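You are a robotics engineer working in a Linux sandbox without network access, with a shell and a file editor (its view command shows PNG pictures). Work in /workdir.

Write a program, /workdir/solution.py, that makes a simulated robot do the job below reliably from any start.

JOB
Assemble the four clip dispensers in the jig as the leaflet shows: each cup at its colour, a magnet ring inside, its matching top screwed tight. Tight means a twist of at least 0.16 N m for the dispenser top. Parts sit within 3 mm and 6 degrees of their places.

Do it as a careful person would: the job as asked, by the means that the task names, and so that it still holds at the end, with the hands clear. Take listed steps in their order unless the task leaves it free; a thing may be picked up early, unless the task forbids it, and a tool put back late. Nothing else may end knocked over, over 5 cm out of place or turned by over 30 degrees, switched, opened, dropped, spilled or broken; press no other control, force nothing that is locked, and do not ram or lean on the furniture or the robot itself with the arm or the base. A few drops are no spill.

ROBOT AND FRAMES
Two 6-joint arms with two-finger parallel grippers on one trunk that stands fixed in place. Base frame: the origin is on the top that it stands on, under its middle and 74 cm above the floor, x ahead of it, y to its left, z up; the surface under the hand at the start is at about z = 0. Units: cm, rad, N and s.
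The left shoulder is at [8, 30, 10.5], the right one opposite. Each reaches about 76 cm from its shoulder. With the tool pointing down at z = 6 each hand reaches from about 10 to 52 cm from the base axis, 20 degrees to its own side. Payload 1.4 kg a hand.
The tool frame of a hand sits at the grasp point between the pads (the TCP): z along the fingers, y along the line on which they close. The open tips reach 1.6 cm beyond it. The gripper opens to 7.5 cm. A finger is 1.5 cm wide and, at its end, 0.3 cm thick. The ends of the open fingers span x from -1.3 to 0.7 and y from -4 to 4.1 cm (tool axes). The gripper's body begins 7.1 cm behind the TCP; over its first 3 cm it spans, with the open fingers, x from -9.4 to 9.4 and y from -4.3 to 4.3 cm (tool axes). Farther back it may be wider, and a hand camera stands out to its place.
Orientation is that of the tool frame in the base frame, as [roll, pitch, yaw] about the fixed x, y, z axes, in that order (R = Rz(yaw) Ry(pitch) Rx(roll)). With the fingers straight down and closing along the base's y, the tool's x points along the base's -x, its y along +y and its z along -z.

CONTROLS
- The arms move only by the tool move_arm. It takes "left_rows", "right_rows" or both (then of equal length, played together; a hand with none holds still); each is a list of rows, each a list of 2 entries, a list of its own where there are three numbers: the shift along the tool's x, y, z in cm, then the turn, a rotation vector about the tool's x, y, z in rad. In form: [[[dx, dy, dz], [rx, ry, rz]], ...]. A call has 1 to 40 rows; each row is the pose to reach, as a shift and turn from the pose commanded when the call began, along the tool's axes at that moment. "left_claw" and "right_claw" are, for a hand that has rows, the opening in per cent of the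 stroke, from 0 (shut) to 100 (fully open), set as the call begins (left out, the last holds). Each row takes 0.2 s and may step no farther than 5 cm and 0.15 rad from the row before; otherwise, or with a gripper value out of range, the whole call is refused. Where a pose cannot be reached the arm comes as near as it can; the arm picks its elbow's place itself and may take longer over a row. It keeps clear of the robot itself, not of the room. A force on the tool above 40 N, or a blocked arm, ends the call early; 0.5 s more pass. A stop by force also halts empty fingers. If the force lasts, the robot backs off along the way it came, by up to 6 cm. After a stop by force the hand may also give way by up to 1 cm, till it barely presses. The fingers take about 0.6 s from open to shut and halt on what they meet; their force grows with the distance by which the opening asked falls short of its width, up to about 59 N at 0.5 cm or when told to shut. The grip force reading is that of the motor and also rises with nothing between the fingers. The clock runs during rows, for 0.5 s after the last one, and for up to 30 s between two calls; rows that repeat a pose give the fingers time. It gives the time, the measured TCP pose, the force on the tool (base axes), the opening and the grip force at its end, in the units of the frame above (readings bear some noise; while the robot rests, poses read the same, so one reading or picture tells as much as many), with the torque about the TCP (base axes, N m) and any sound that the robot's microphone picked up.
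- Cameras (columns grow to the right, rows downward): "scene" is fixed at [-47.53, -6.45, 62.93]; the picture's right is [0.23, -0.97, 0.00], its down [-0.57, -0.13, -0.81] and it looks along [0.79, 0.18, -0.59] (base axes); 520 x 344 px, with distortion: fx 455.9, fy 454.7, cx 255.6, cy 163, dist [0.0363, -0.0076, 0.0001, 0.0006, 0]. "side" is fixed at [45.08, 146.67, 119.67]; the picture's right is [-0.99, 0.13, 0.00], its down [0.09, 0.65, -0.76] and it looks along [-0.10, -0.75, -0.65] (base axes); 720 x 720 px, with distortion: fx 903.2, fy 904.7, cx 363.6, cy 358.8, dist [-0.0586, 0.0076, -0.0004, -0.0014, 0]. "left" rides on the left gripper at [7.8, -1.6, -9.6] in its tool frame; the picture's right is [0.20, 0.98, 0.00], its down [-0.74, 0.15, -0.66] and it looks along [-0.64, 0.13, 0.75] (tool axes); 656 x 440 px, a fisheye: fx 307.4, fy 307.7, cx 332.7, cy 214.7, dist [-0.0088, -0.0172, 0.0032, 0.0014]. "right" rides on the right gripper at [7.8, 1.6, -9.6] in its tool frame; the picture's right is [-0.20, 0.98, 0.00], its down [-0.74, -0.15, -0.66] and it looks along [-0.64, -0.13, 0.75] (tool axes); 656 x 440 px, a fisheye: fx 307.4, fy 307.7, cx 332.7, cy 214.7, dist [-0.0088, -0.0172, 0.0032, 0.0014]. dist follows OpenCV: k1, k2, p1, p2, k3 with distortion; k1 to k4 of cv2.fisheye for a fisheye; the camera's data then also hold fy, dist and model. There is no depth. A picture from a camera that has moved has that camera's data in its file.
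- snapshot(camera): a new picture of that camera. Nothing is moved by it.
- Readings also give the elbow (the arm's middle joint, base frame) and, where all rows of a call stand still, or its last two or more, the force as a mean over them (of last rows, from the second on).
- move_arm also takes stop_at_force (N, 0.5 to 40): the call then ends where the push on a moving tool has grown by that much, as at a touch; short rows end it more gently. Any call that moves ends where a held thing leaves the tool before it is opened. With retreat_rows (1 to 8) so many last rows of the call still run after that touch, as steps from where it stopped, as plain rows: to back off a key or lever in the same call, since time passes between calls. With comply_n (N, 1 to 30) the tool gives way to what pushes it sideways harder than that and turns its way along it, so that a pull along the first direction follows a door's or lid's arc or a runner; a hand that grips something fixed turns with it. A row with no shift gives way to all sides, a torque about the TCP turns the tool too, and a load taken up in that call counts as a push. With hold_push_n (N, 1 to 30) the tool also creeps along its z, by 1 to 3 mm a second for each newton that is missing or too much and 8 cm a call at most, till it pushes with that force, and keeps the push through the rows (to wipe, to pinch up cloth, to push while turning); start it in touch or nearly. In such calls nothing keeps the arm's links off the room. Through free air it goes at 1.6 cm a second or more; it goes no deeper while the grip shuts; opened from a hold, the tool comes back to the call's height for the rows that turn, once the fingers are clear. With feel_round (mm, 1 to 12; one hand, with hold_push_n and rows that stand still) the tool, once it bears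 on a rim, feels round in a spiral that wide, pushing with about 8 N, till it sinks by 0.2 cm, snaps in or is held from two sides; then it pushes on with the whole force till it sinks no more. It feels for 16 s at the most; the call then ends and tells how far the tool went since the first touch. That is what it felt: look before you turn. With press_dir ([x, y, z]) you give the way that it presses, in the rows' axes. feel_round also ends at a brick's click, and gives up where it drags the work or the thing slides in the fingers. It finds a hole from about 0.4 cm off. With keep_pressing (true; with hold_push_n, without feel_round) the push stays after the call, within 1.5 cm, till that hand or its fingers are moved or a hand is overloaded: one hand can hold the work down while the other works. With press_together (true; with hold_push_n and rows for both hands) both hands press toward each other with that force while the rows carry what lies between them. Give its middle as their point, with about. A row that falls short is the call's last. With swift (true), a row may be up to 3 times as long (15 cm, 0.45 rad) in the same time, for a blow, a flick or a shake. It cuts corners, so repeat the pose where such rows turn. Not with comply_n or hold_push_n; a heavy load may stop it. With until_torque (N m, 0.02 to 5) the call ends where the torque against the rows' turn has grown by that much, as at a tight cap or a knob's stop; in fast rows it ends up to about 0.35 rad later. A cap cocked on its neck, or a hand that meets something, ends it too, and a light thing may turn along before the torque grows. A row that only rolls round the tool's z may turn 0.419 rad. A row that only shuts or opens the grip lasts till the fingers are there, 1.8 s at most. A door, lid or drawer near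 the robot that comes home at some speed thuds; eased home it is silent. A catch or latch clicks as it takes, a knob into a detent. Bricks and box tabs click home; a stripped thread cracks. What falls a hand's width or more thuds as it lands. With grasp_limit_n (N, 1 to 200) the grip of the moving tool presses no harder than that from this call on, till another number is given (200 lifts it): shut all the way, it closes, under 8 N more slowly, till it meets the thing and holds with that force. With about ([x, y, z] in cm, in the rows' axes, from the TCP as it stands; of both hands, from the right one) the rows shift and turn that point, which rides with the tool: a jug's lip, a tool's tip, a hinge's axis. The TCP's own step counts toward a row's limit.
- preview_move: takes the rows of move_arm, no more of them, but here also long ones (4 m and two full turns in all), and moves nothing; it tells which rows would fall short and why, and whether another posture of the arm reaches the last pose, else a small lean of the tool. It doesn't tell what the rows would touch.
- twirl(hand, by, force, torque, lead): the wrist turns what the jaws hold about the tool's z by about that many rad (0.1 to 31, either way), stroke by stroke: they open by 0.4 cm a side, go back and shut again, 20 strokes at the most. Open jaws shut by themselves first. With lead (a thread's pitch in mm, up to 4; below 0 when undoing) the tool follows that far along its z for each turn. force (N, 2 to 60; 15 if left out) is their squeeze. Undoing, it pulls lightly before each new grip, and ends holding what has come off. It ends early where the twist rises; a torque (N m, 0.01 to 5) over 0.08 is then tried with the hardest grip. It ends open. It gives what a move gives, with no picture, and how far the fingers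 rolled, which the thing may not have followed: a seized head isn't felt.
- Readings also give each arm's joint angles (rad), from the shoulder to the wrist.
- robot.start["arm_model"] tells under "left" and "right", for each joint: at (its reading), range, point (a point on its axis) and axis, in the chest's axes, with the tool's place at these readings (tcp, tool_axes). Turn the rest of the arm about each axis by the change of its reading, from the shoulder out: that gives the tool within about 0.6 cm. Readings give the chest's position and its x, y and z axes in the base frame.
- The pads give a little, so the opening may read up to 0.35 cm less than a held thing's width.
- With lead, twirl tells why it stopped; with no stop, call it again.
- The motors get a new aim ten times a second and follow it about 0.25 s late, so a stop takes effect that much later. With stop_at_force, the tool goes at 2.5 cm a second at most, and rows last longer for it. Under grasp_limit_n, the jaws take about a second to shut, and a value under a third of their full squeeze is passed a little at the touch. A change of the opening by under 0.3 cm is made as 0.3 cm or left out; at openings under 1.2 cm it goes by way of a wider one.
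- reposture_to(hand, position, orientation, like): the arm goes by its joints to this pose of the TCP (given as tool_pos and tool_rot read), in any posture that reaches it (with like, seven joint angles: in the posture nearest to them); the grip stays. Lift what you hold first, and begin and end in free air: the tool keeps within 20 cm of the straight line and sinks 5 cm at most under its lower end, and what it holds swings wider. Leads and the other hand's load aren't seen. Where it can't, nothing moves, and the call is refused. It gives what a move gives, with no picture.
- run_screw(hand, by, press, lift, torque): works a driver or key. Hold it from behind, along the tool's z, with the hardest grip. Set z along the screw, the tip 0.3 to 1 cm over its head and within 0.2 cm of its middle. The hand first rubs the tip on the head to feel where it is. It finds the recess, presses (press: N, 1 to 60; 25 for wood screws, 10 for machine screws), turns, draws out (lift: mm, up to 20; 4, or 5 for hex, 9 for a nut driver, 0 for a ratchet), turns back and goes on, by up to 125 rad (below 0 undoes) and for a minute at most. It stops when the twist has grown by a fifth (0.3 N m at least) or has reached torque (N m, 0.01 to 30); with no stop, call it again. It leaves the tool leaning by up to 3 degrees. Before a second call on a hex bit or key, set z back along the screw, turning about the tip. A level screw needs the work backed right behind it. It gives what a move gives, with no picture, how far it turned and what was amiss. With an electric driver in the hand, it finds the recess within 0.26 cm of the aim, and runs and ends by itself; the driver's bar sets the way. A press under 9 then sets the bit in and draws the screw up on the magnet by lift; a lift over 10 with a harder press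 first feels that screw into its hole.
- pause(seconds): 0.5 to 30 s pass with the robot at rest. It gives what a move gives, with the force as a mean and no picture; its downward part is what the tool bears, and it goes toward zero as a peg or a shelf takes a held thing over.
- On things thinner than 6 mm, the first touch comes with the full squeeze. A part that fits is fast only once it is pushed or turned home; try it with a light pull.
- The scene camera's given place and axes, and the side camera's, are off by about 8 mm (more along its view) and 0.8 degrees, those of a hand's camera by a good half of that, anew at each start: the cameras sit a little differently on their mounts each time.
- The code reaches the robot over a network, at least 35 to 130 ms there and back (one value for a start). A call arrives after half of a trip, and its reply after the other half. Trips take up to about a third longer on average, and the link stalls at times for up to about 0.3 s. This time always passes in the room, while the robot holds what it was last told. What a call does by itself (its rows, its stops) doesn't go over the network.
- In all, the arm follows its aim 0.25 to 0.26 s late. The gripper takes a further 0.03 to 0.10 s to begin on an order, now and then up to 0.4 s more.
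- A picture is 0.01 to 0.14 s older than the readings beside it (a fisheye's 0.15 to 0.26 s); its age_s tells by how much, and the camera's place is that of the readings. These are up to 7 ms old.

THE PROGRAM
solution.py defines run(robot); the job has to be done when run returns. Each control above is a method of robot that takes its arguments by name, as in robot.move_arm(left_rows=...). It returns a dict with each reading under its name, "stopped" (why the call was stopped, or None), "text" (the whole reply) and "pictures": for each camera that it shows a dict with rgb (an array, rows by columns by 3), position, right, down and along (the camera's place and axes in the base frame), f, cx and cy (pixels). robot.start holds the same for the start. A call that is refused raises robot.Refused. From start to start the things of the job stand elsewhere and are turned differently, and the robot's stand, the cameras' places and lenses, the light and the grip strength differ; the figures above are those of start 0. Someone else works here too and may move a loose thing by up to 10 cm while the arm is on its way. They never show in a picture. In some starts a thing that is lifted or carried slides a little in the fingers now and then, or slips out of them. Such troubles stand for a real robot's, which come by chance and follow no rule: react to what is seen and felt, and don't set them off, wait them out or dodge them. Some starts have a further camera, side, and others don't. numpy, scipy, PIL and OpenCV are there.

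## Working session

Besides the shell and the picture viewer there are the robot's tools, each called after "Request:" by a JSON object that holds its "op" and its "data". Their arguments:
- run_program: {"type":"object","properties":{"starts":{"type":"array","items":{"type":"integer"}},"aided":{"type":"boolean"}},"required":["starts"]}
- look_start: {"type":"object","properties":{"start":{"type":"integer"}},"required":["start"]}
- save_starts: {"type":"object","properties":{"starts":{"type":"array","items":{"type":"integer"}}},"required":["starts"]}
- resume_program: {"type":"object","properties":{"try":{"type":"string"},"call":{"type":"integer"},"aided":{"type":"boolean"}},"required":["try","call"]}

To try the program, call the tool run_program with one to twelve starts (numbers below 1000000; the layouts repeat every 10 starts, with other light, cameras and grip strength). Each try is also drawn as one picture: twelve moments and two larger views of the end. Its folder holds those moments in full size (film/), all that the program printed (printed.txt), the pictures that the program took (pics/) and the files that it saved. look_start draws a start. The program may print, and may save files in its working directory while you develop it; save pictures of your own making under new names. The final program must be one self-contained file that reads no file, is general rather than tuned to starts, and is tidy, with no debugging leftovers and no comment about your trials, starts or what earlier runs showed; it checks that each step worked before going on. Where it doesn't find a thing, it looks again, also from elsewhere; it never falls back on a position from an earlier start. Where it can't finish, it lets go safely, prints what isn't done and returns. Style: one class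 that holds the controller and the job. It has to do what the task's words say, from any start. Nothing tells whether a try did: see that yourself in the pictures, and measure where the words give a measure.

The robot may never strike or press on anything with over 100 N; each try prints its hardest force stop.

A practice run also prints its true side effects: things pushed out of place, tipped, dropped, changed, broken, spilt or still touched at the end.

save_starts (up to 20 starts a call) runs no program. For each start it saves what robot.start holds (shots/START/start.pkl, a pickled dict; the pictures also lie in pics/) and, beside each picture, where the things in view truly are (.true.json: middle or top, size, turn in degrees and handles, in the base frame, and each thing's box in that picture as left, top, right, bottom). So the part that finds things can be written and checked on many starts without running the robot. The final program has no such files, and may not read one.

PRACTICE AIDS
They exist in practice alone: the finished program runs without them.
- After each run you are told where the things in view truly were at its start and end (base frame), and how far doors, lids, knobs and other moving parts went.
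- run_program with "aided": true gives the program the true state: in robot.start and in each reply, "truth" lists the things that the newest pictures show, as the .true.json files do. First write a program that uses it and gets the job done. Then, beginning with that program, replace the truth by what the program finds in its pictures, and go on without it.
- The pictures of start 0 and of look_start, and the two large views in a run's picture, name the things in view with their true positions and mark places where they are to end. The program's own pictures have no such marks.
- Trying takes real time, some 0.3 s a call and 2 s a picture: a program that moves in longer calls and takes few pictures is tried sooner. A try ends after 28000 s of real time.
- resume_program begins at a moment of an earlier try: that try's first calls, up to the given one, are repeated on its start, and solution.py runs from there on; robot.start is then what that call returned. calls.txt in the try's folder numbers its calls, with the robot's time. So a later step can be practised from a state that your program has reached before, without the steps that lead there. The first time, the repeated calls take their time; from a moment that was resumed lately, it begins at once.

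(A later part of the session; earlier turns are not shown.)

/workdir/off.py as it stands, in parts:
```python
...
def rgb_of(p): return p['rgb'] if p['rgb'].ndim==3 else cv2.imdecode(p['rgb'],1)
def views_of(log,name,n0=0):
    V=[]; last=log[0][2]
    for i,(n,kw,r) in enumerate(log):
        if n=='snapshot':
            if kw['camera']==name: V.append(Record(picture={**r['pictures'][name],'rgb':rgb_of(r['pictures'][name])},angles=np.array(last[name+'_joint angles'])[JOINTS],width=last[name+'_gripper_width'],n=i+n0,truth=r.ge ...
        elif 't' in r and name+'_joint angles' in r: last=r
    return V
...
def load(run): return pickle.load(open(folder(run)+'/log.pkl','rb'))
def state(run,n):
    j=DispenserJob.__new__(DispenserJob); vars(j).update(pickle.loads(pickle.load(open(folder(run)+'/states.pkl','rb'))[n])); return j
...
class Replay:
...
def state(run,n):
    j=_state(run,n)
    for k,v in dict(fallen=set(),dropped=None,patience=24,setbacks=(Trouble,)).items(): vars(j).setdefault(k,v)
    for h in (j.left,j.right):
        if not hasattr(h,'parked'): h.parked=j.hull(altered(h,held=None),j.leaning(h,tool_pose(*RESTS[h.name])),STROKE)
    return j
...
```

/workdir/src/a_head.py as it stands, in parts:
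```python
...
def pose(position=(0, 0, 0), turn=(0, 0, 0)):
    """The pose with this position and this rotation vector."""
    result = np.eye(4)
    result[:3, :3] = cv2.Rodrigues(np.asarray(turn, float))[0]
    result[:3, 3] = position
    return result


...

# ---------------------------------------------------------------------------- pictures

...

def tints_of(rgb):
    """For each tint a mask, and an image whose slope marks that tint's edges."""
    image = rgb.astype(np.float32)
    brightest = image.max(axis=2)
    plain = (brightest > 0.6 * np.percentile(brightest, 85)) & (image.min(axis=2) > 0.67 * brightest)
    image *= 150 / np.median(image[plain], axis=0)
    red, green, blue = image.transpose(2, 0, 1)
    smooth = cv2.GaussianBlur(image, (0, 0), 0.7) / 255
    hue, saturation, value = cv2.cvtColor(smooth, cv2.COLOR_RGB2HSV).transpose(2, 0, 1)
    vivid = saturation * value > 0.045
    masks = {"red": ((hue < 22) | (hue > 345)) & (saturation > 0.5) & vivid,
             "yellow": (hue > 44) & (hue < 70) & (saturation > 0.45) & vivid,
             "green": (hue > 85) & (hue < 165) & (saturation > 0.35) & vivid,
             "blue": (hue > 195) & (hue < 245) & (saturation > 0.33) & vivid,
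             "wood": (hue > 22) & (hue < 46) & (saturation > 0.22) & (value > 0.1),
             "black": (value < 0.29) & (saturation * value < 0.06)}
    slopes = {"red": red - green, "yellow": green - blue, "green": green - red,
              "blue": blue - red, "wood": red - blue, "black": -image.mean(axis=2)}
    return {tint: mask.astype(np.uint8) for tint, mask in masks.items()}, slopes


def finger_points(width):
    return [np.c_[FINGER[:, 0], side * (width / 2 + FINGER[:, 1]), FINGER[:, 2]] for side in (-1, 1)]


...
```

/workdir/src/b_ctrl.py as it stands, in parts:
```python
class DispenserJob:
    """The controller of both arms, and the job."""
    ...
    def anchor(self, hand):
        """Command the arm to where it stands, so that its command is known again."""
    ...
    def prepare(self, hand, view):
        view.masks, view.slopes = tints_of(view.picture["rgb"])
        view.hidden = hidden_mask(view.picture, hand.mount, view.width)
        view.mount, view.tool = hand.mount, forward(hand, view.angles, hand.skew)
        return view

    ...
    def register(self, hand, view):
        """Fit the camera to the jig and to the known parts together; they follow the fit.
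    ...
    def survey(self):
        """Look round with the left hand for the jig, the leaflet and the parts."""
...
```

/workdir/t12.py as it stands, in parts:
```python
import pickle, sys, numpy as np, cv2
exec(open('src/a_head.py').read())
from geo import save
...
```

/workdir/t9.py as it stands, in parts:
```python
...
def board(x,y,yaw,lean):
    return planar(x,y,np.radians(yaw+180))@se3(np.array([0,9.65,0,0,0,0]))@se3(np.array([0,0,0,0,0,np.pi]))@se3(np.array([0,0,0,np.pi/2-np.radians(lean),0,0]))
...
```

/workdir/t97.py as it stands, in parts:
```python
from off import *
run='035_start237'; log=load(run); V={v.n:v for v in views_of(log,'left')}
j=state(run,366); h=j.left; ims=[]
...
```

```bash
cd /workdir && cat > t98.py <<'E'
from off import *
import off, inspect
src=open('src/a_head.py').read()
body=src[src.index('def tints_of'):src.index('def finger_points')]
def use(th):
    exec(body.replace('(saturation > 0.35) & vivid','(saturation > %s) & vivid'%th),vars(off))
run='035_start237'; log=load(run); V={v.n:v for v in views_of(log,'left')}
for th in (0.35,0.28,0.22):
    use(th)
    j=state(run,366); h=j.left; out=[]
    for n in (368,370):
        v=j.prepare(h,V[n]); j.register(h,v); p=[p for p in j.loose if p.tint=='green'][0]; out.append((p.stat,p.pose[:2,3].round(2)))
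    print(th,out)
for run in sorted(glob.glob('runs/035_start*')):
    run=run[5:]; res=[]
    for th in (0.35,0.25):
        use(th)
        rp=Replay(run,0); rp.start={**rp.start,'pictures':{k:{**p,'rgb':rgb_of(p)} for k,p in rp.start['pictures'].items()}}
        j=DispenserJob(rp)
        for h in (j.left,j.right): j.anchor(h)
        j.survey()
        res.append((j.jig.pose[:2,3].round(2).tolist(),j.board[:2,3].round(1).tolist(),len(j.loose),[(p.kind,p.pose[:2,3].round(2).tolist(),round(p.trust,2)) for p in sorted(j.loose,key=lambda p:p.kind) if p.tint=='green']))
    print(run); print('  ',res[0]); print('  ',res[1],flush=True)
E
timeout 560 python3 t98.py
```

```text
0.35 [('33/0.49', array([30.39, -8.24])), ('32/0.47', array([30.4 , -8.19]))]
0.28 [('40/0.60', array([30.38, -8.23])), ('36/0.53', array([30.39, -8.2 ]))]
0.22 [('44/0.66', array([30.37, -8.23])), ('39/0.57', array([30.39, -8.2 ]))]
035_start209
   ([37.13, 9.52], [45.7, 6.5], 9, [('cup', [62.73, 36.6], np.float64(0.99)), ('top', [22.69, -9.06], np.float64(0.94))])
   ([37.13, 9.52], [45.7, 6.5], 9, [('cup', [62.73, 36.6], np.float64(0.99)), ('top', [22.69, -9.06], np.float64(0.98))])
035_start229
   ([37.14, 9.57], [46.1, 6.9], 9, [('cup', [62.71, 36.65], np.float64(0.85)), ('top', [22.7, -9.0], np.float64(0.97))])
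   ([37.14, 9.57], [46.1, 6.9], 9, [('cup', [62.71, 36.66], np.float64(0.99)), ('top', [22.7, -9.0], np.float64(1.0))])
035_start230
   ([37.06, 10.05], [49.9, -1.1], 11, [('cup', [54.29, 28.27], np.float64(0.96)), ('top', [13.78, -2.49], np.float64(0.93))])
   ([37.06, 10.05], [49.9, -1.1], 11, [('cup', [54.29, 28.27], np.float64(1.0)), ('top', [13.78, -2.49], np.float64(0.97))])
035_start231
   ([37.38, 10.46], [52.3, 4.4], 11, [('cup', [64.67, 38.19], np.float64(0.87)), ('top', [19.56, -5.52], np.float64(0.91))])
   ([37.38, 10.46], [52.3, 4.4], 11, [('cup', [64.68, 38.19], np.float64(0.99)), ('top', [19.56, -5.52], np.float64(0.93))])
035_start232
   ([36.6, 10.13], [44.7, 6.7], 9, [('cup', [63.96, 26.92], np.float64(0.64))])
   ([36.6, 10.13], [44.7, 6.7], 9, [('cup', [63.95, 26.92], np.float64(0.75))])
035_start233
   ([37.31, 10.36], [49.6, 7.0], 8, [])
   ([37.31, 10.36], [49.6, 7.0], 9, [('cup', [71.33, 23.59], np.float64(0.99))])
035_start235
   ([37.04, 9.98], [45.6, 3.6], 12, [('cup', [53.51, 26.9], np.float64(0.99)), ('top', [22.41, -7.42], np.float64(0.94))])
   ([37.04, 9.98], [45.6, 3.6], 12, [('cup', [53.51, 26.89], np.float64(0.99)), ('top', [22.41, -7.42], np.float64(0.95))])
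035_start237
   ([37.02, 10.4], [49.6, 2.6], 11, [('cup', [65.43, 34.78], np.float64(0.87)), ('top', [30.41, -8.32], np.float64(0.94))])
   ([37.02, 10.4], [49.6, 2.6], 11, [('cup', [65.44, 34.77], np.float64(0.95)), ('top', [30.41, -8.32], np.float64(0.96))])
035_start238
   ([36.88, 9.67], [48.1, 1.9], 10, [('cup', [65.0, 36.94], np.float64(0.67)), ('top', [16.87, 0.46], np.float64(0.94))])
   ([36.88, 9.67], [48.1, 1.9], 10, [('cup', [65.0, 36.94], np.float64(0.9)), ('top', [16.87, 0.46], np.float64(1.0))])
035_start239
   ([37.14, 9.53], [45.9, 6.5], 9, [('cup', [62.69, 36.64], np.float64(0.96)), ('top', [22.71, -9.08], np.float64(1.0))])
   ([37.14, 9.53], [45.9, 6.5], 9, [('cup', [62.69, 36.64], np.float64(0.99)), ('top', [22.71, -9.08], np.float64(1.0))])
035_start259
   ([37.14, 9.54], [46.5, 6.9], 9, [('cup', [62.82, 36.61], np.float64(0.95)), ('top', [22.66, -9.02], np.float64(0.98))])
   ([37.14, 9.54], [46.5, 6.9], 9, [('cup', [62.83, 36.61], np.float64(1.0)), ('top', [22.66, -9.02], np.float64(1.0))])
035_start269
   ([37.17, 9.6], [46.5, 7.0], 9, [('cup', [62.76, 36.66], np.float64(0.71)), ('top', [22.71, -9.0], np.float64(0.94))])
   ([37.17, 9.6], [46.5, 7.0], 9, [('cup', [62.73, 36.69], np.float64(0.91)), ('top', [22.71, -8.99], np.float64(0.98))])
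```

```bash
cd /workdir && sed -i 's/(hue < 165) \& (saturation > 0.35)/(hue < 165) \& (saturation > 0.25)/' src/a_head.py && grep -n '"green": (hue' src/a_head.py && ./mkfinal && cp solution.py final_036.py && rm -rf src_036 && cp -r src src_036 && grep -n 'trace\|truth\|open(\|pickle\|#D' solution.py; tail -22 solution.py
```

```text
436:             "green": (hue > 85) & (hue < 165) & (saturation > 0.25) & vivid,
unused top []
unused methods []
unread attrs []
1860 lines
162:    return axis * np.arctan2(size, 0.5 * (np.trace(rotation[:3, :3]) - 1)) / max(size, 1e-12)
1011:        """Take a fitted tool pose as the truth about this arm's readings."""
            for _ in range(3):
                if hand.held:
                    self.attempt(lambda: self.set_down(hand))
            self.attempt(lambda: self.park(hand))

    def run(self):
        for hand in (self.left, self.right):
            self.anchor(hand)
        self.attempt(self.survey)
        if self.left.ready:
            self.attempt(self.enlist_right)
            self.work()
        self.leave()
        if self.open_steps():
            print(f"Stopped because {self.trouble}. Not done:",
                  ", ".join(f"the {self.order[slot]} dispenser's {kind}" for kind, slot in self.open_steps()))
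        else:
            print("All four dispensers are assembled.")


def run(robot):
    DispenserJob(robot).run()
```

Request:
{"op": "run_program", "data": {"starts": [300,301,302,303,304,305,306,307,308,309,315,319]}}

```text
start 300: the program ran to its end; ended at 907 s after 470 calls; force stops 0; side effects: none; picture: runs/036_start300/film.png
truly, at the start (base frame, cm): dispenser cup middle [54.8, 43.9, 2.9], turned -146.0 degrees; magnet ring middle [33.9, 27.8, 0.5], turned -45.0 degrees; dispenser cup middle [57.8, 16.5, 2.9], turned -124.0 degrees; magnet ring middle [36.9, 21.8, 0.5], turned -67.0 degrees; dispenser cup middle [54.1, 28.0, 2.9], turned -101.0 degrees; magnet ring middle [32.5, 17.2, 0.5], turned -36.0 degrees; dispenser cup middle [51.4, 37.3, 2.9], turned -143.0 degrees; magnet ring middle [26.3, 11.0, 0.5], turned -23.0 degrees; dispenser top middle [9.4, -17.6, 1.0], turned -80.0 degrees; dispenser top middle [15.2, 11.4, 1.0], turned -75.0 degrees; dispenser top middle [13.4, -2.5, 1.0], turned -46.0 degrees; dispenser top middle [19.4, -7.2, 1.0], turned -23.0 degrees; leaflet middle [56.6, -8.9, 13.3], turned -136.0 degrees; postal box lid flap middle [55.8, 58.6, 0.2], turned to 0.0 degrees (shut 90.0, open 0.0); postal box left lid wing middle [69.4, 56.9, 0.2], turned to 0.0 degrees (shut 90.0, open 0.0); postal box lid middle [61.9, 64.7, 0.2], turned to 0.0 degrees (shut 90.0, open 0.0)
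truly, at the end (base frame, cm): dispenser cup middle [46.3, 19.4, 3.8], turned 134.0 degrees; magnet ring middle [33.6, 6.7, 6.8], turned -89.0 degrees; dispenser cup middle [39.9, 13.1, 3.8], turned -136.0 degrees; magnet ring middle [40.0, 13.1, 6.8], turned -99.0 degrees; dispenser cup middle [33.6, 6.7, 3.8], turned -136.0 degrees; magnet ring middle [27.2, 0.4, 6.8], turned -54.0 degrees; dispenser cup middle [27.2, 0.3, 3.8], turned 134.0 degrees; magnet ring middle [46.3, 19.4, 6.8], turned -26.0 degrees; dispenser top middle [46.3, 19.4, 6.7], turned -74.0 degrees; dispenser top middle [39.9, 13.1, 6.7], turned -123.0 degrees; dispenser top middle [33.6, 6.7, 6.7], turned -79.0 degrees; dispenser top middle [27.2, 0.3, 6.7], turned -63.0 degrees; green lead middle [-17.1, -33.6, 0.2]; postal box lid flap middle [55.8, 58.6, 0.2], turned to 0.0 degrees (shut 90.0, open 0.0)
truly, parts that move: postal box lid flap turns from 90 (shut) to 0 (open) degrees: 0 at the start, 0 to 0 on the way, 0 at the end; postal box left lid wing turns from 90 (shut) to 0 (open) degrees: 0 at the start, 0 to 0 on the way, 0 at the end; postal box lid turns from 90 (shut) to 0 (open) degrees: 0 at the start, 0 to 0 on the way, 0 at the end; postal box right lid wing turns from 90 (shut) to 0 (open) degrees: 0 at the start, 0 to 0 on the way, 0 at the end
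All four dispensers are assembled.

start 301: the program ran to its end; ended at 947 s after 465 calls; force stops 0; side effects: none; picture: runs/036_start301/film.png
truly, at the start (base frame, cm): dispenser cup middle [45.2, 40.4, 2.9], turned -113.0 degrees; magnet ring middle [25.8, 29.9, 0.5], turned -57.0 degrees; dispenser cup middle [54.6, 15.8, 2.9], turned -147.0 degrees; magnet ring middle [31.5, 21.4, 0.5], turned -76.0 degrees; dispenser cup middle [64.3, 37.3, 2.9], turned -154.0 degrees; magnet ring middle [28.5, 16.1, 0.5], turned -60.0 degrees; dispenser cup middle [51.7, 28.4, 2.9], turned -124.0 degrees; magnet ring middle [19.4, 3.0, 0.5], turned -23.0 degrees; dispenser top middle [25.3, -17.3, 1.0], turned -12.0 degrees; dispenser top middle [12.4, 0.4, 1.0], turned -32.0 degrees; dispenser top middle [18.8, -5.9, 1.0], turned -69.0 degrees; dispenser top middle [8.1, -9.8, 1.0], turned -39.0 degrees; postal box lid flap middle [55.8, 58.6, 0.2], turned to 0.0 degrees (shut 90.0, open 0.0); leaflet middle [58.0, -4.2, 13.3], turned -139.0 degrees; postal box left lid wing middle [69.4, 56.9, 0.2], turned to 0.0 degrees (shut 90.0, open 0.0); postal box lid middle [61.9, 64.7, 0.2], turned to 0.0 degrees (shut 90.0, open 0.0)
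truly, at the end (base frame, cm): dispenser cup middle [46.3, 19.4, 3.8], turned -136.0 degrees; magnet ring middle [39.9, 13.1, 6.8], turned -104.0 degrees; dispenser cup middle [40.0, 13.1, 3.8], turned -135.0 degrees; magnet ring middle [46.4, 19.5, 6.8], turned -108.0 degrees; dispenser cup middle [33.6, 6.7, 3.8], turned 134.0 degrees; magnet ring middle [33.7, 6.6, 6.8], turned -76.0 degrees; dispenser cup middle [27.2, 0.4, 3.8], turned -136.0 degrees; magnet ring middle [27.2, 0.4, 6.8], turned -24.0 degrees; dispenser top middle [46.3, 19.4, 6.7], turned -22.0 degrees; dispenser top middle [40.0, 13.1, 6.7], turned -65.0 degrees; dispenser top middle [33.6, 6.7, 6.7], turned -95.0 degrees; dispenser top middle [27.2, 0.4, 6.7], turned -48.0 degrees; green lead middle [-17.1, -33.6, 0.2]; postal box lid flap middle [55.8, 58.6, 0.2], turned to 0.0 degrees (shut 90.0, open 0.0)
truly, parts that move: postal box lid flap turns from 90 (shut) to 0 (open) degrees: 0 at the start, 0 to 0 on the way, 0 at the end; postal box left lid wing turns from 90 (shut) to 0 (open) degrees: 0 at the start, 0 to 0 on the way, 0 at the end; postal box lid turns from 90 (shut) to 0 (open) degrees: 0 at the start, 0 to 0 on the way, 0 at the end; postal box right lid wing turns from 90 (shut) to 0 (open) degrees: 0 at the start, 0 to 0 on the way, 0 at the end; postal box left back ear turns from 90 (shut) to 0 (open) degrees: 0 at the start, 0 to 0 on the way, 0 at the end
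All four dispensers are assembled.

start 302: the program ran to its end; ended at 981 s after 510 calls; force stops 0; side effects: none; picture: runs/036_start302/film.png
truly, at the start (base frame, cm): dispenser cup middle [54.5, 43.5, 2.9], turned -119.0 degrees; magnet ring middle [41.6, 29.3, 0.5], turned -16.0 degrees; dispenser cup middle [54.3, 27.9, 2.9], turned -153.0 degrees; magnet ring middle [33.7, 20.4, 0.5], turned -46.0 degrees; dispenser cup middle [64.4, 27.0, 2.9], turned -149.0 degrees; magnet ring middle [26.2, 16.5, 0.5], turned -32.0 degrees; dispenser cup middle [34.4, 32.7, 2.9], turned -138.0 degrees; magnet ring middle [18.9, 6.9, 0.5], turned -69.0 degrees; dispenser top middle [24.9, -21.7, 1.0], turned -33.0 degrees; dispenser top middle [9.9, 8.8, 1.0], turned -72.0 degrees; dispenser top middle [18.3, -14.1, 1.0], turned -64.0 degrees; dispenser top middle [14.6, -2.7, 1.0], turned -42.0 degrees; leaflet middle [52.7, -0.2, 13.3], turned -128.0 degrees; postal box lid flap middle [55.8, 58.6, 0.2], turned to 0.0 degrees (shut 90.0, open 0.0); postal box left lid wing middle [69.4, 56.9, 0.2], turned to 0.0 degrees (shut 90.0, open 0.0); postal box lid middle [61.9, 64.7, 0.2], turned to 0.0 degrees (shut 90.0, open 0.0)
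truly, at the end (base frame, cm): dispenser cup middle [46.3, 19.5, 3.8], turned -136.0 degrees; magnet ring middle [39.9, 13.1, 6.8], turned -62.0 degrees; dispenser cup middle [39.9, 13.1, 3.8], turned -136.0 degrees; magnet ring middle [33.6, 6.7, 6.8], turned -77.0 degrees; dispenser cup middle [33.6, 6.7, 3.8], turned -136.0 degrees; magnet ring middle [46.3, 19.4, 6.8], turned -48.0 degrees; dispenser cup middle [27.2, 0.3, 3.8], turned 134.0 degrees; magnet ring middle [27.3, 0.3, 6.8], turned -56.0 degrees; dispenser top middle [46.3, 19.5, 6.7], turned -27.0 degrees; dispenser top middle [39.9, 13.1, 6.7], turned -102.0 degrees; dispenser top middle [33.6, 6.7, 6.7], turned -100.0 degrees; dispenser top middle [27.2, 0.3, 6.7], turned -76.0 degrees; green lead middle [-17.1, -33.6, 0.2]; postal box lid flap middle [55.8, 58.6, 0.2], turned to 0.0 degrees (shut 90.0, open 0.0); leaflet middle [52.7, -0.2, 13.3], turned -128.0 degrees
truly, parts that move: postal box lid flap turns from 90 (shut) to 0 (open) degrees: 0 at the start, 0 to 0 on the way, 0 at the end; postal box left lid wing turns from 90 (shut) to 0 (open) degrees: 0 at the start, 0 to 0 on the way, 0 at the end; postal box lid turns from 90 (shut) to 0 (open) degrees: 0 at the start, 0 to 0 on the way, 0 at the end; postal box right lid wing turns from 90 (shut) to 0 (open) degrees: 0 at the start, 0 to 0 on the way, 0 at the end
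All four dispensers are assembled.

start 303: the program ran to its end; ended at 1027 s after 533 calls; force stops 0; side effects: none; picture: runs/036_start303/film.png
truly, at the start (base frame, cm): dispenser cup middle [57.1, 43.9, 2.9], turned -147.0 degrees; magnet ring middle [23.4, 24.2, 0.5], turned -9.0 degrees; dispenser cup middle [55.1, 29.5, 2.9], turned -155.0 degrees; magnet ring middle [32.1, 20.1, 0.5], turned -46.0 degrees; dispenser cup middle [70.8, 22.8, 2.9], turned -121.0 degrees; magnet ring middle [35.5, 24.3, 0.5], turned -55.0 degrees; dispenser cup middle [37.9, 40.1, 2.9], turned -98.0 degrees; magnet ring middle [17.9, 2.3, 0.5], turned -52.0 degrees; dispenser top middle [26.5, -18.8, 1.0], turned -8.0 degrees; dispenser top middle [6.6, 9.3, 1.0], turned -64.0 degrees; dispenser top middle [17.0, -12.4, 1.0], turned -70.0 degrees; dispenser top middle [9.7, -17.1, 1.0], turned -54.0 degrees; leaflet middle [53.7, -2.9, 13.3], turned -154.0 degrees; postal box lid flap middle [55.8, 58.6, 0.2], turned to 0.0 degrees (shut 90.0, open 0.0); postal box left lid wing middle [69.4, 56.9, 0.2], turned to 0.0 degrees (shut 90.0, open 0.0); postal box lid middle [61.9, 64.7, 0.2], turned to 0.0 degrees (shut 90.0, open 0.0)
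truly, at the end (base frame, cm): dispenser cup middle [46.3, 19.4, 3.8], turned 134.0 degrees; magnet ring middle [39.9, 13.1, 6.8], turned -52.0 degrees; dispenser cup middle [39.9, 13.0, 3.8], turned 134.0 degrees; magnet ring middle [27.3, 0.4, 6.8], turned -71.0 degrees; dispenser cup middle [33.6, 6.7, 3.8], turned -136.0 degrees; magnet ring middle [33.6, 6.7, 6.8], turned -108.0 degrees; dispenser cup middle [27.2, 0.3, 3.8], turned -136.0 degrees; magnet ring middle [46.4, 19.5, 6.8], turned -33.0 degrees; dispenser top middle [46.3, 19.4, 6.7], turned -51.0 degrees; dispenser top middle [39.9, 13.0, 6.7], turned -132.0 degrees; dispenser top middle [33.6, 6.7, 6.7], turned -105.0 degrees; dispenser top middle [27.2, 0.3, 6.7], turned -48.0 degrees; green lead middle [-17.1, -33.6, 0.2]; postal box lid flap middle [55.8, 58.6, 0.2], turned to 0.0 degrees (shut 90.0, open 0.0)
truly, parts that move: postal box lid flap turns from 90 (shut) to 0 (open) degrees: 0 at the start, 0 to 0 on the way, 0 at the end; postal box left lid wing turns from 90 (shut) to 0 (open) degrees: 0 at the start, 0 to 0 on the way, 0 at the end; postal box lid turns from 90 (shut) to 0 (open) degrees: 0 at the start, 0 to 0 on the way, 0 at the end; postal box right lid wing turns from 90 (shut) to 0 (open) degrees: 0 at the start, 0 to 0 on the way, 0 at the end; postal box left back ear turns from 90 (shut) to 0 (open) degrees: 0 at the start, 0 to 0 on the way, 0 at the end
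All four dispensers are assembled.

start 304: the program ran to its end; ended at 985 s after 497 calls; force stops 0; side effects: none; picture: runs/036_start304/film.png
truly, at the start (base frame, cm): dispenser cup middle [46.1, 43.6, 2.9], turned -113.0 degrees; magnet ring middle [42.2, 30.4, 0.5], turned -35.0 degrees; dispenser cup middle [58.7, 19.9, 2.9], turned -152.0 degrees; magnet ring middle [35.9, 26.2, 0.5], turned -16.0 degrees; dispenser cup middle [53.9, 27.7, 2.9], turned -130.0 degrees; magnet ring middle [30.2, 18.5, 0.5], turned -31.0 degrees; dispenser cup middle [48.9, 33.8, 2.9], turned -117.0 degrees; magnet ring middle [23.7, 10.2, 0.5], turned -13.0 degrees; dispenser top middle [16.8, -21.4, 1.0], turned -32.0 degrees; dispenser top middle [10.5, 1.9, 1.0], turned -56.0 degrees; dispenser top middle [33.0, -10.8, 1.0], turned -53.0 degrees; dispenser top middle [17.1, -2.5, 1.0], turned -77.0 degrees; leaflet middle [63.8, 1.6, 13.3], turned -137.0 degrees; postal box lid flap middle [55.8, 58.6, 0.2], turned to 0.0 degrees (shut 90.0, open 0.0); postal box left lid wing middle [69.4, 56.9, 0.2], turned to 0.0 degrees (shut 90.0, open 0.0); postal box lid middle [61.9, 64.7, 0.2], turned to 0.0 degrees (shut 90.0, open 0.0)
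truly, at the end (base frame, cm): dispenser cup middle [46.3, 19.4, 3.8], turned -136.0 degrees; magnet ring middle [46.4, 19.4, 6.8], turned -86.0 degrees; dispenser cup middle [39.9, 13.1, 3.8], turned -136.0 degrees; magnet ring middle [39.9, 13.1, 6.8], turned -59.0 degrees; dispenser cup middle [33.6, 6.7, 3.8], turned -136.0 degrees; magnet ring middle [27.2, 0.4, 6.8], turned -54.0 degrees; dispenser cup middle [27.2, 0.3, 3.8], turned -136.0 degrees; magnet ring middle [33.6, 6.7, 6.8], turned -13.0 degrees; dispenser top middle [46.3, 19.4, 6.7], turned -1.0 degrees; dispenser top middle [39.9, 13.1, 6.7], turned -90.0 degrees; dispenser top middle [33.6, 6.7, 6.7], turned -73.0 degrees; dispenser top middle [27.2, 0.3, 6.7], turned -72.0 degrees; green lead middle [-17.1, -33.6, 0.2]; postal box lid flap middle [55.8, 58.6, 0.2], turned to 0.0 degrees (shut 90.0, open 0.0)
truly, parts that move: postal box lid flap turns from 90 (shut) to 0 (open) degrees: 0 at the start, 0 to 0 on the way, 0 at the end; postal box left lid wing turns from 90 (shut) to 0 (open) degrees: 0 at the start, 0 to 0 on the way, 0 at the end; postal box lid turns from 90 (shut) to 0 (open) degrees: 0 at the start, 0 to 0 on the way, 0 at the end; postal box right lid wing turns from 90 (shut) to 0 (open) degrees: 0 at the start, 0 to 0 on the way, 0 at the end
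All four dispensers are assembled.

start 305: the program ran to its end; ended at 952 s after 494 calls; force stops 0; side effects: none; picture: runs/036_start305/film.png
truly, at the start (base frame, cm): dispenser cup middle [56.4, 41.5, 2.9], turned -175.0 degrees; magnet ring middle [42.7, 30.2, 0.5], turned -19.0 degrees; dispenser cup middle [61.6, 25.2, 2.9], turned -133.0 degrees; magnet ring middle [28.8, 20.3, 0.5], turned -70.0 degrees; dispenser cup middle [53.2, 26.8, 2.9], turned -155.0 degrees; magnet ring middle [34.9, 24.5, 0.5], turned -66.0 degrees; dispenser cup middle [49.2, 33.2, 2.9], turned -133.0 degrees; magnet ring middle [26.5, 11.0, 0.5], turned -16.0 degrees; dispenser top middle [27.7, -18.3, 1.0], turned -40.0 degrees; dispenser top middle [12.4, 8.4, 1.0], turned -56.0 degrees; dispenser top middle [22.1, -7.6, 1.0], turned -20.0 degrees; dispenser top middle [10.4, -6.3, 1.0], turned -58.0 degrees; leaflet middle [53.1, -3.4, 13.3], turned -131.0 degrees; postal box lid flap middle [55.8, 58.6, 0.2], turned to 0.0 degrees (shut 90.0, open 0.0); postal box left lid wing middle [69.4, 56.9, 0.2], turned to 0.0 degrees (shut 90.0, open 0.0); postal box lid middle [61.9, 64.7, 0.2], turned to 0.0 degrees (shut 90.0, open 0.0)
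truly, at the end (base frame, cm): dispenser cup middle [46.3, 19.4, 3.8], turned 134.0 degrees; magnet ring middle [46.3, 19.4, 6.8], turned -84.0 degrees; dispenser cup middle [39.9, 13.1, 3.8], turned -136.0 degrees; magnet ring middle [40.0, 13.1, 6.8], turned -94.0 degrees; dispenser cup middle [33.6, 6.7, 3.8], turned 134.0 degrees; magnet ring middle [33.6, 6.7, 6.8], turned -102.0 degrees; dispenser cup middle [27.2, 0.3, 3.8], turned -136.0 degrees; magnet ring middle [27.2, 0.3, 6.8], turned -17.0 degrees; dispenser top middle [46.3, 19.4, 6.7], turned -36.0 degrees; dispenser top middle [39.9, 13.1, 6.7], turned -94.0 degrees; dispenser top middle [33.6, 6.7, 6.7], turned -18.0 degrees; dispenser top middle [27.2, 0.3, 6.7], turned -85.0 degrees; green lead middle [-17.1, -33.6, 0.2]; postal box lid flap middle [55.8, 58.6, 0.2], turned to 0.0 degrees (shut 90.0, open 0.0)
truly, parts that move: postal box lid flap turns from 90 (shut) to 0 (open) degrees: 0 at the start, 0 to 0 on the way, 0 at the end; postal box left lid wing turns from 90 (shut) to 0 (open) degrees: 0 at the start, 0 to 0 on the way, 0 at the end; postal box lid turns from 90 (shut) to 0 (open) degrees: 0 at the start, 0 to 0 on the way, 0 at the end; postal box right lid wing turns from 90 (shut) to 0 (open) degrees: 0 at the start, 0 to 0 on the way, 0 at the end; postal box left back ear turns from 90 (shut) to 0 (open) degrees: 0 at the start, 0 to 0 on the way, 0 at the end
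All four dispensers are assembled.

start 306: the program ran to its end; ended at 975 s after 515 calls; force stops 0; side effects: none; picture: runs/036_start306/film.png
truly, at the start (base frame, cm): dispenser cup middle [57.5, 40.1, 2.9], turned -176.0 degrees; magnet ring middle [38.2, 25.1, 0.5], turned -13.0 degrees; dispenser cup middle [54.8, 28.1, 2.9], turned -170.0 degrees; magnet ring middle [31.1, 16.9, 0.5], turned -45.0 degrees; dispenser cup middle [65.3, 32.5, 2.9], turned -132.0 degrees; magnet ring middle [29.0, 22.8, 0.5], turned -59.0 degrees; dispenser cup middle [39.3, 35.0, 2.9], turned -117.0 degrees; magnet ring middle [20.3, 8.3, 0.5], turned -11.0 degrees; dispenser top middle [20.4, -25.8, 1.0], turned -77.0 degrees; dispenser top middle [15.6, 2.4, 1.0], turned -13.0 degrees; dispenser top middle [29.2, -9.0, 1.0], turned -60.0 degrees; dispenser top middle [6.5, 9.5, 1.0], turned -34.0 degrees; leaflet middle [60.9, 2.2, 13.3], turned -149.0 degrees; postal box lid flap middle [55.8, 58.6, 0.2], turned to 0.0 degrees (shut 90.0, open 0.0); postal box left lid wing middle [69.4, 56.9, 0.2], turned to 0.0 degrees (shut 90.0, open 0.0); postal box lid middle [61.9, 64.7, 0.2], turned to 0.0 degrees (shut 90.0, open 0.0)
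truly, at the end (base frame, cm): dispenser cup middle [46.4, 19.5, 3.8], turned 134.0 degrees; magnet ring middle [33.6, 6.8, 6.8], turned -53.0 degrees; dispenser cup middle [39.9, 13.1, 3.8], turned 134.0 degrees; magnet ring middle [27.2, 0.4, 6.8], turned -66.0 degrees; dispenser cup middle [33.6, 6.7, 3.8], turned -136.0 degrees; magnet ring middle [39.9, 13.1, 6.8], turned -90.0 degrees; dispenser cup middle [27.2, 0.3, 3.8], turned 134.0 degrees; magnet ring middle [46.4, 19.4, 6.8], turned -3.0 degrees; dispenser top middle [46.4, 19.5, 6.7], turned -33.0 degrees; dispenser top middle [39.9, 13.1, 6.7], turned -55.0 degrees; dispenser top middle [33.6, 6.7, 6.7], turned -113.0 degrees; dispenser top middle [27.2, 0.3, 6.7], turned -102.0 degrees; green lead middle [-17.1, -33.6, 0.2]; postal box lid flap middle [55.8, 58.6, 0.2], turned to 0.0 degrees (shut 90.0, open 0.0)
truly, parts that move: postal box lid flap turns from 90 (shut) to 0 (open) degrees: 0 at the start, 0 to 0 on the way, 0 at the end; postal box left lid wing turns from 90 (shut) to 0 (open) degrees: 0 at the start, 0 to 0 on the way, 0 at the end; postal box lid turns from 90 (shut) to 0 (open) degrees: 0 at the start, 0 to 0 on the way, 0 at the end; postal box right lid wing turns from 90 (shut) to 0 (open) degrees: 0 at the start, 0 to 0 on the way, 0 at the end; postal box left back ear turns from 90 (shut) to 0 (open) degrees: 0 at the start, 0 to 0 on the way, 0 at the end
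All four dispensers are assembled.

start 307: the program ran to its end; ended at 1003 s after 503 calls; force stops 0; side effects: none; picture: runs/036_start307/film.png
truly, at the start (base frame, cm): dispenser cup middle [41.1, 41.1, 2.9], turned 179.0 degrees; magnet ring middle [34.4, 26.5, 0.5], turned -51.0 degrees; dispenser cup middle [54.1, 27.1, 2.9], turned -164.0 degrees; magnet ring middle [34.9, 19.6, 0.5], turned -54.0 degrees; dispenser cup middle [65.4, 34.3, 2.9], turned -99.0 degrees; magnet ring middle [26.9, 15.3, 0.5], turned -23.0 degrees; dispenser cup middle [45.5, 32.7, 2.9], turned -166.0 degrees; magnet ring middle [17.7, 19.3, 0.5], turned -64.0 degrees; dispenser top middle [15.8, -17.8, 1.0], turned -21.0 degrees; dispenser top middle [13.3, 2.8, 1.0], turned -16.0 degrees; dispenser top middle [30.2, -8.8, 1.0], turned -62.0 degrees; dispenser top middle [9.1, -10.3, 1.0], turned -41.0 degrees; leaflet middle [55.9, -5.7, 13.3], turned -140.0 degrees; postal box lid flap middle [55.8, 58.6, 0.2], turned to 0.0 degrees (shut 90.0, open 0.0); postal box left lid wing middle [69.4, 56.9, 0.2], turned to 0.0 degrees (shut 90.0, open 0.0); postal box lid middle [61.9, 64.7, 0.2], turned to 0.0 degrees (shut 90.0, open 0.0)
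truly, at the end (base frame, cm): dispenser cup middle [46.3, 19.5, 3.8], turned 134.0 degrees; magnet ring middle [40.0, 13.1, 6.8], turned -92.0 degrees; dispenser cup middle [40.0, 13.1, 3.8], turned 134.0 degrees; magnet ring middle [33.6, 6.7, 6.8], turned -83.0 degrees; dispenser cup middle [33.6, 6.7, 3.8], turned -136.0 degrees; magnet ring middle [46.4, 19.4, 6.8], turned -35.0 degrees; dispenser cup middle [27.2, 0.3, 3.8], turned 134.0 degrees; magnet ring middle [27.2, 0.4, 6.8], turned -99.0 degrees; dispenser top middle [46.3, 19.5, 6.7], turned -14.0 degrees; dispenser top middle [40.0, 13.1, 6.7], turned -53.0 degrees; dispenser top middle [33.6, 6.7, 6.7], turned -11.0 degrees; dispenser top middle [27.2, 0.3, 6.7], turned -52.0 degrees; green lead middle [-17.1, -33.6, 0.2]; postal box lid flap middle [55.8, 58.6, 0.2], turned to 0.0 degrees (shut 90.0, open 0.0)
truly, parts that move: postal box lid flap turns from 90 (shut) to 0 (open) degrees: 0 at the start, 0 to 0 on the way, 0 at the end; postal box left lid wing turns from 90 (shut) to 0 (open) degrees: 0 at the start, 0 to 0 on the way, 0 at the end; postal box lid turns from 90 (shut) to 0 (open) degrees: 0 at the start, 0 to 0 on the way, 0 at the end; postal box right lid wing turns from 90 (shut) to 0 (open) degrees: 0 at the start, 0 to 0 on the way, 0 at the end; postal box left back ear turns from 90 (shut) to 0 (open) degrees: 0 at the start, 0 to 0 on the way, 0 at the end
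All four dispensers are assembled.

start 308: the program ran to its end; ended at 983 s after 539 calls; force stops 0; side effects: none; picture: runs/036_start308/film.png
truly, at the start (base frame, cm): dispenser cup middle [47.6, 46.6, 2.9], turned -141.0 degrees; magnet ring middle [43.5, 28.1, 0.5], turned -46.0 degrees; dispenser cup middle [56.9, 27.4, 2.9], turned -166.0 degrees; magnet ring middle [30.9, 16.5, 0.5], turned -40.0 degrees; dispenser cup middle [65.1, 36.9, 2.9], turned -159.0 degrees; magnet ring middle [25.9, 12.8, 0.5], turned -56.0 degrees; dispenser cup middle [41.4, 34.9, 2.9], turned -106.0 degrees; magnet ring middle [17.9, 14.1, 0.5], turned -14.0 degrees; dispenser top middle [10.1, -17.7, 1.0], turned -55.0 degrees; dispenser top middle [7.5, 9.6, 1.0], turned -40.0 degrees; dispenser top middle [16.7, 0.8, 1.0], turned -25.0 degrees; dispenser top middle [7.8, -6.8, 1.0], turned -42.0 degrees; postal box lid flap middle [55.8, 58.6, 0.2], turned to 0.0 degrees (shut 90.0, open 0.0); leaflet middle [56.1, -3.6, 13.3], turned -122.0 degrees; postal box left lid wing middle [69.4, 56.9, 0.2], turned to 0.0 degrees (shut 90.0, open 0.0); postal box lid middle [61.9, 64.7, 0.2], turned to 0.0 degrees (shut 90.0, open 0.0)
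truly, at the end (base frame, cm): dispenser cup middle [46.3, 19.4, 3.8], turned 134.0 degrees; magnet ring middle [27.2, 0.4, 6.8], turned -61.0 degrees; dispenser cup middle [39.9, 13.1, 3.8], turned 134.0 degrees; magnet ring middle [40.0, 13.0, 6.8], turned -55.0 degrees; dispenser cup middle [33.6, 6.7, 3.8], turned 134.0 degrees; magnet ring middle [33.6, 6.7, 6.8], turned -59.0 degrees; dispenser cup middle [27.2, 0.4, 3.8], turned -136.0 degrees; magnet ring middle [46.3, 19.4, 6.8], turned -6.0 degrees; dispenser top middle [46.3, 19.4, 6.7], turned -52.0 degrees; dispenser top middle [39.9, 13.1, 6.7], turned -96.0 degrees; dispenser top middle [33.6, 6.7, 6.7], turned -80.0 degrees; dispenser top middle [27.2, 0.4, 6.7], turned -156.0 degrees; postal box lid flap middle [55.8, 58.6, 0.2], turned to 0.0 degrees (shut 90.0, open 0.0); green lead middle [-17.1, -33.6, 0.2]
truly, parts that move: postal box lid flap turns from 90 (shut) to 0 (open) degrees: 0 at the start, 0 to 0 on the way, 0 at the end; postal box left lid wing turns from 90 (shut) to 0 (open) degrees: 0 at the start, 0 to 0 on the way, 0 at the end; postal box lid turns from 90 (shut) to 0 (open) degrees: 0 at the start, 0 to 0 on the way, 0 at the end; postal box right lid wing turns from 90 (shut) to 0 (open) degrees: 0 at the start, 0 to 0 on the way, 0 at the end; postal box left back ear turns from 90 (shut) to 0 (open) degrees: 0 at the start, 0 to 0 on the way, 0 at the end
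All four dispensers are assembled.

start 309: the program ran to its end; ended at 961 s after 514 calls; force stops 0; side effects: none; picture: runs/036_start309/film.png
truly, at the start (base frame, cm): dispenser cup middle [42.6, 40.8, 2.9], turned 178.0 degrees; magnet ring middle [41.4, 24.5, 0.5], turned -24.0 degrees; dispenser cup middle [56.3, 24.0, 2.9], turned -120.0 degrees; magnet ring middle [24.5, 21.6, 0.5], turned -34.0 degrees; dispenser cup middle [62.8, 36.4, 2.9], turned -150.0 degrees; magnet ring middle [24.0, 13.7, 0.5], turned -68.0 degrees; dispenser cup middle [49.2, 32.0, 2.9], turned -144.0 degrees; magnet ring middle [19.4, 6.6, 0.5], turned -66.0 degrees; dispenser top middle [17.8, -22.4, 1.0], turned -25.0 degrees; dispenser top middle [13.9, 15.5, 1.0], turned -38.0 degrees; dispenser top middle [22.0, -8.5, 1.0], turned -52.0 degrees; dispenser top middle [10.6, -6.3, 1.0], turned -47.0 degrees; leaflet middle [52.7, -0.5, 13.3], turned -136.0 degrees; postal box lid flap middle [55.8, 58.6, 0.2], turned to 0.0 degrees (shut 90.0, open 0.0); postal box left lid wing middle [69.4, 56.9, 0.2], turned to 0.0 degrees (shut 90.0, open 0.0); postal box lid middle [61.9, 64.7, 0.2], turned to 0.0 degrees (shut 90.0, open 0.0)
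truly, at the end (base frame, cm): dispenser cup middle [46.3, 19.4, 3.8], turned 134.0 degrees; magnet ring middle [27.2, 0.3, 6.8], turned -27.0 degrees; dispenser cup middle [39.9, 13.1, 3.8], turned -136.0 degrees; magnet ring middle [40.0, 13.1, 6.8], turned -53.0 degrees; dispenser cup middle [33.6, 6.7, 3.8], turned 134.0 degrees; magnet ring middle [46.3, 19.4, 6.8], turned -73.0 degrees; dispenser cup middle [27.2, 0.3, 3.8], turned 134.0 degrees; magnet ring middle [33.5, 6.7, 6.8], turned -50.0 degrees; dispenser top middle [46.3, 19.4, 6.7], turned 34.0 degrees; dispenser top middle [39.9, 13.1, 6.7], turned -116.0 degrees; dispenser top middle [33.6, 6.7, 6.7], turned -65.0 degrees; dispenser top middle [27.2, 0.3, 6.7], turned -73.0 degrees; green lead middle [-17.1, -33.6, 0.2]; postal box lid flap middle [55.8, 58.6, 0.2], turned to 0.0 degrees (shut 90.0, open 0.0); leaflet middle [52.7, -0.5, 13.3], turned -136.0 degrees
truly, parts that move: postal box lid flap turns from 90 (shut) to 0 (open) degrees: 0 at the start, 0 to 0 on the way, 0 at the end; postal box left lid wing turns from 90 (shut) to 0 (open) degrees: 0 at the start, 0 to 0 on the way, 0 at the end; postal box lid turns from 90 (shut) to 0 (open) degrees: 0 at the start, 0 to 0 on the way, 0 at the end; postal box right lid wing turns from 90 (shut) to 0 (open) degrees: 0 at the start, 0 to 0 on the way, 0 at the end; postal box left back ear turns from 90 (shut) to 0 (open) degrees: 0 at the start, 0 to 0 on the way, 0 at the end
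All four dispensers are assembled.

start 315: the program ran to its end; ended at 932 s after 479 calls; force stops 0; side effects: none; picture: runs/036_start315/film.png
truly, at the start (base frame, cm): dispenser cup middle [56.4, 41.5, 2.9], turned -175.0 degrees; magnet ring middle [42.7, 30.2, 0.5], turned -19.0 degrees; dispenser cup middle [61.6, 25.2, 2.9], turned -133.0 degrees; magnet ring middle [28.8, 20.3, 0.5], turned -70.0 degrees; dispenser cup middle [53.2, 26.8, 2.9], turned -155.0 degrees; magnet ring middle [34.9, 24.5, 0.5], turned -66.0 degrees; dispenser cup middle [49.2, 33.2, 2.9], turned -133.0 degrees; magnet ring middle [26.5, 11.0, 0.5], turned -16.0 degrees; dispenser top middle [27.7, -18.3, 1.0], turned -40.0 degrees; dispenser top middle [12.4, 8.4, 1.0], turned -56.0 degrees; dispenser top middle [22.1, -7.6, 1.0], turned -20.0 degrees; dispenser top middle [10.4, -6.3, 1.0], turned -58.0 degrees; leaflet middle [53.1, -3.4, 13.3], turned -131.0 degrees; postal box lid flap middle [55.8, 58.6, 0.2], turned to 0.0 degrees (shut 90.0, open 0.0); postal box left lid wing middle [69.4, 56.9, 0.2], turned to 0.0 degrees (shut 90.0, open 0.0); postal box lid middle [61.9, 64.7, 0.2], turned to 0.0 degrees (shut 90.0, open 0.0)
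truly, at the end (base frame, cm): dispenser cup middle [46.3, 19.4, 3.8], turned 134.0 degrees; magnet ring middle [46.4, 19.4, 6.8], turned -67.0 degrees; dispenser cup middle [39.9, 13.1, 3.8], turned -136.0 degrees; magnet ring middle [40.0, 13.1, 6.8], turned -94.0 degrees; dispenser cup middle [33.6, 6.7, 3.8], turned 134.0 degrees; magnet ring middle [33.6, 6.7, 6.8], turned -120.0 degrees; dispenser cup middle [27.2, 0.3, 3.8], turned 135.0 degrees; magnet ring middle [27.3, 0.3, 6.8], turned -17.0 degrees; dispenser top middle [46.3, 19.4, 6.7], turned -48.0 degrees; dispenser top middle [39.9, 13.1, 6.7], turned -95.0 degrees; dispenser top middle [33.6, 6.7, 6.7], turned -156.0 degrees; dispenser top middle [27.2, 0.3, 6.7], turned -84.0 degrees; green lead middle [-17.1, -33.6, 0.2]; postal box lid flap middle [55.8, 58.6, 0.2], turned to 0.0 degrees (shut 90.0, open 0.0)
truly, parts that move: postal box lid flap turns from 90 (shut) to 0 (open) degrees: 0 at the start, 0 to 0 on the way, 0 at the end; postal box left lid wing turns from 90 (shut) to 0 (open) degrees: 0 at the start, 0 to 0 on the way, 0 at the end; postal box lid turns from 90 (shut) to 0 (open) degrees: 0 at the start, 0 to 0 on the way, 0 at the end; postal box right lid wing turns from 90 (shut) to 0 (open) degrees: 0 at the start, 0 to 0 on the way, 0 at the end; postal box left back ear turns from 90 (shut) to 0 (open) degrees: 0 at the start, 0 to 0 on the way, 0 at the end
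All four dispensers are assembled.

start 319: the program ran to its end; ended at 924 s after 492 calls; force stops 0; side effects: none; picture: runs/036_start319/film.png
truly, at the start (base frame, cm): dispenser cup middle [42.6, 40.8, 2.9], turned 178.0 degrees; magnet ring middle [41.4, 24.5, 0.5], turned -24.0 degrees; dispenser cup middle [56.3, 24.0, 2.9], turned -120.0 degrees; magnet ring middle [24.5, 21.6, 0.5], turned -34.0 degrees; dispenser cup middle [62.8, 36.4, 2.9], turned -150.0 degrees; magnet ring middle [24.0, 13.7, 0.5], turned -68.0 degrees; dispenser cup middle [49.2, 32.0, 2.9], turned -144.0 degrees; magnet ring middle [19.4, 6.6, 0.5], turned -66.0 degrees; dispenser top middle [17.8, -22.4, 1.0], turned -25.0 degrees; dispenser top middle [13.9, 15.5, 1.0], turned -38.0 degrees; dispenser top middle [22.0, -8.5, 1.0], turned -52.0 degrees; dispenser top middle [10.6, -6.3, 1.0], turned -47.0 degrees; leaflet middle [52.7, -0.5, 13.3], turned -136.0 degrees; postal box lid flap middle [55.8, 58.6, 0.2], turned to 0.0 degrees (shut 90.0, open 0.0); postal box left lid wing middle [69.4, 56.9, 0.2], turned to 0.0 degrees (shut 90.0, open 0.0); postal box lid middle [61.9, 64.7, 0.2], turned to 0.0 degrees (shut 90.0, open 0.0)
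truly, at the end (base frame, cm): dispenser cup middle [46.3, 19.4, 3.8], turned 134.0 degrees; magnet ring middle [27.3, 0.3, 6.8], turned -32.0 degrees; dispenser cup middle [39.9, 13.1, 3.8], turned -135.0 degrees; magnet ring middle [33.6, 6.7, 6.8], turned -53.0 degrees; dispenser cup middle [33.6, 6.7, 3.8], turned 134.0 degrees; magnet ring middle [46.3, 19.4, 6.8], turned -72.0 degrees; dispenser cup middle [27.2, 0.4, 3.8], turned 134.0 degrees; magnet ring middle [39.9, 13.1, 6.8], turned -51.0 degrees; dispenser top middle [46.3, 19.4, 6.7], turned 25.0 degrees; dispenser top middle [39.9, 13.1, 6.7], turned -115.0 degrees; dispenser top middle [33.6, 6.7, 6.7], turned -66.0 degrees; dispenser top middle [27.2, 0.4, 6.7], turned -65.0 degrees; green lead middle [-17.1, -33.6, 0.2]; postal box lid flap middle [55.8, 58.6, 0.2], turned to 0.0 degrees (shut 90.0, open 0.0); leaflet middle [52.7, -0.5, 13.3], turned -136.0 degrees
truly, parts that move: postal box lid flap turns from 90 (shut) to 0 (open) degrees: 0 at the start, 0 to 0 on the way, 0 at the end; postal box left lid wing turns from 90 (shut) to 0 (open) degrees: 0 at the start, 0 to 0 on the way, 0 at the end; postal box lid turns from 90 (shut) to 0 (open) degrees: 0 at the start, 0 to 0 on the way, 0 at the end; postal box right lid wing turns from 90 (shut) to 0 (open) degrees: 0 at the start, 0 to 0 on the way, 0 at the end; postal box left back ear turns from 90 (shut) to 0 (open) degrees: 0 at the start, 0 to 0 on the way, 0 at the end
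All four dispensers are assembled.
```

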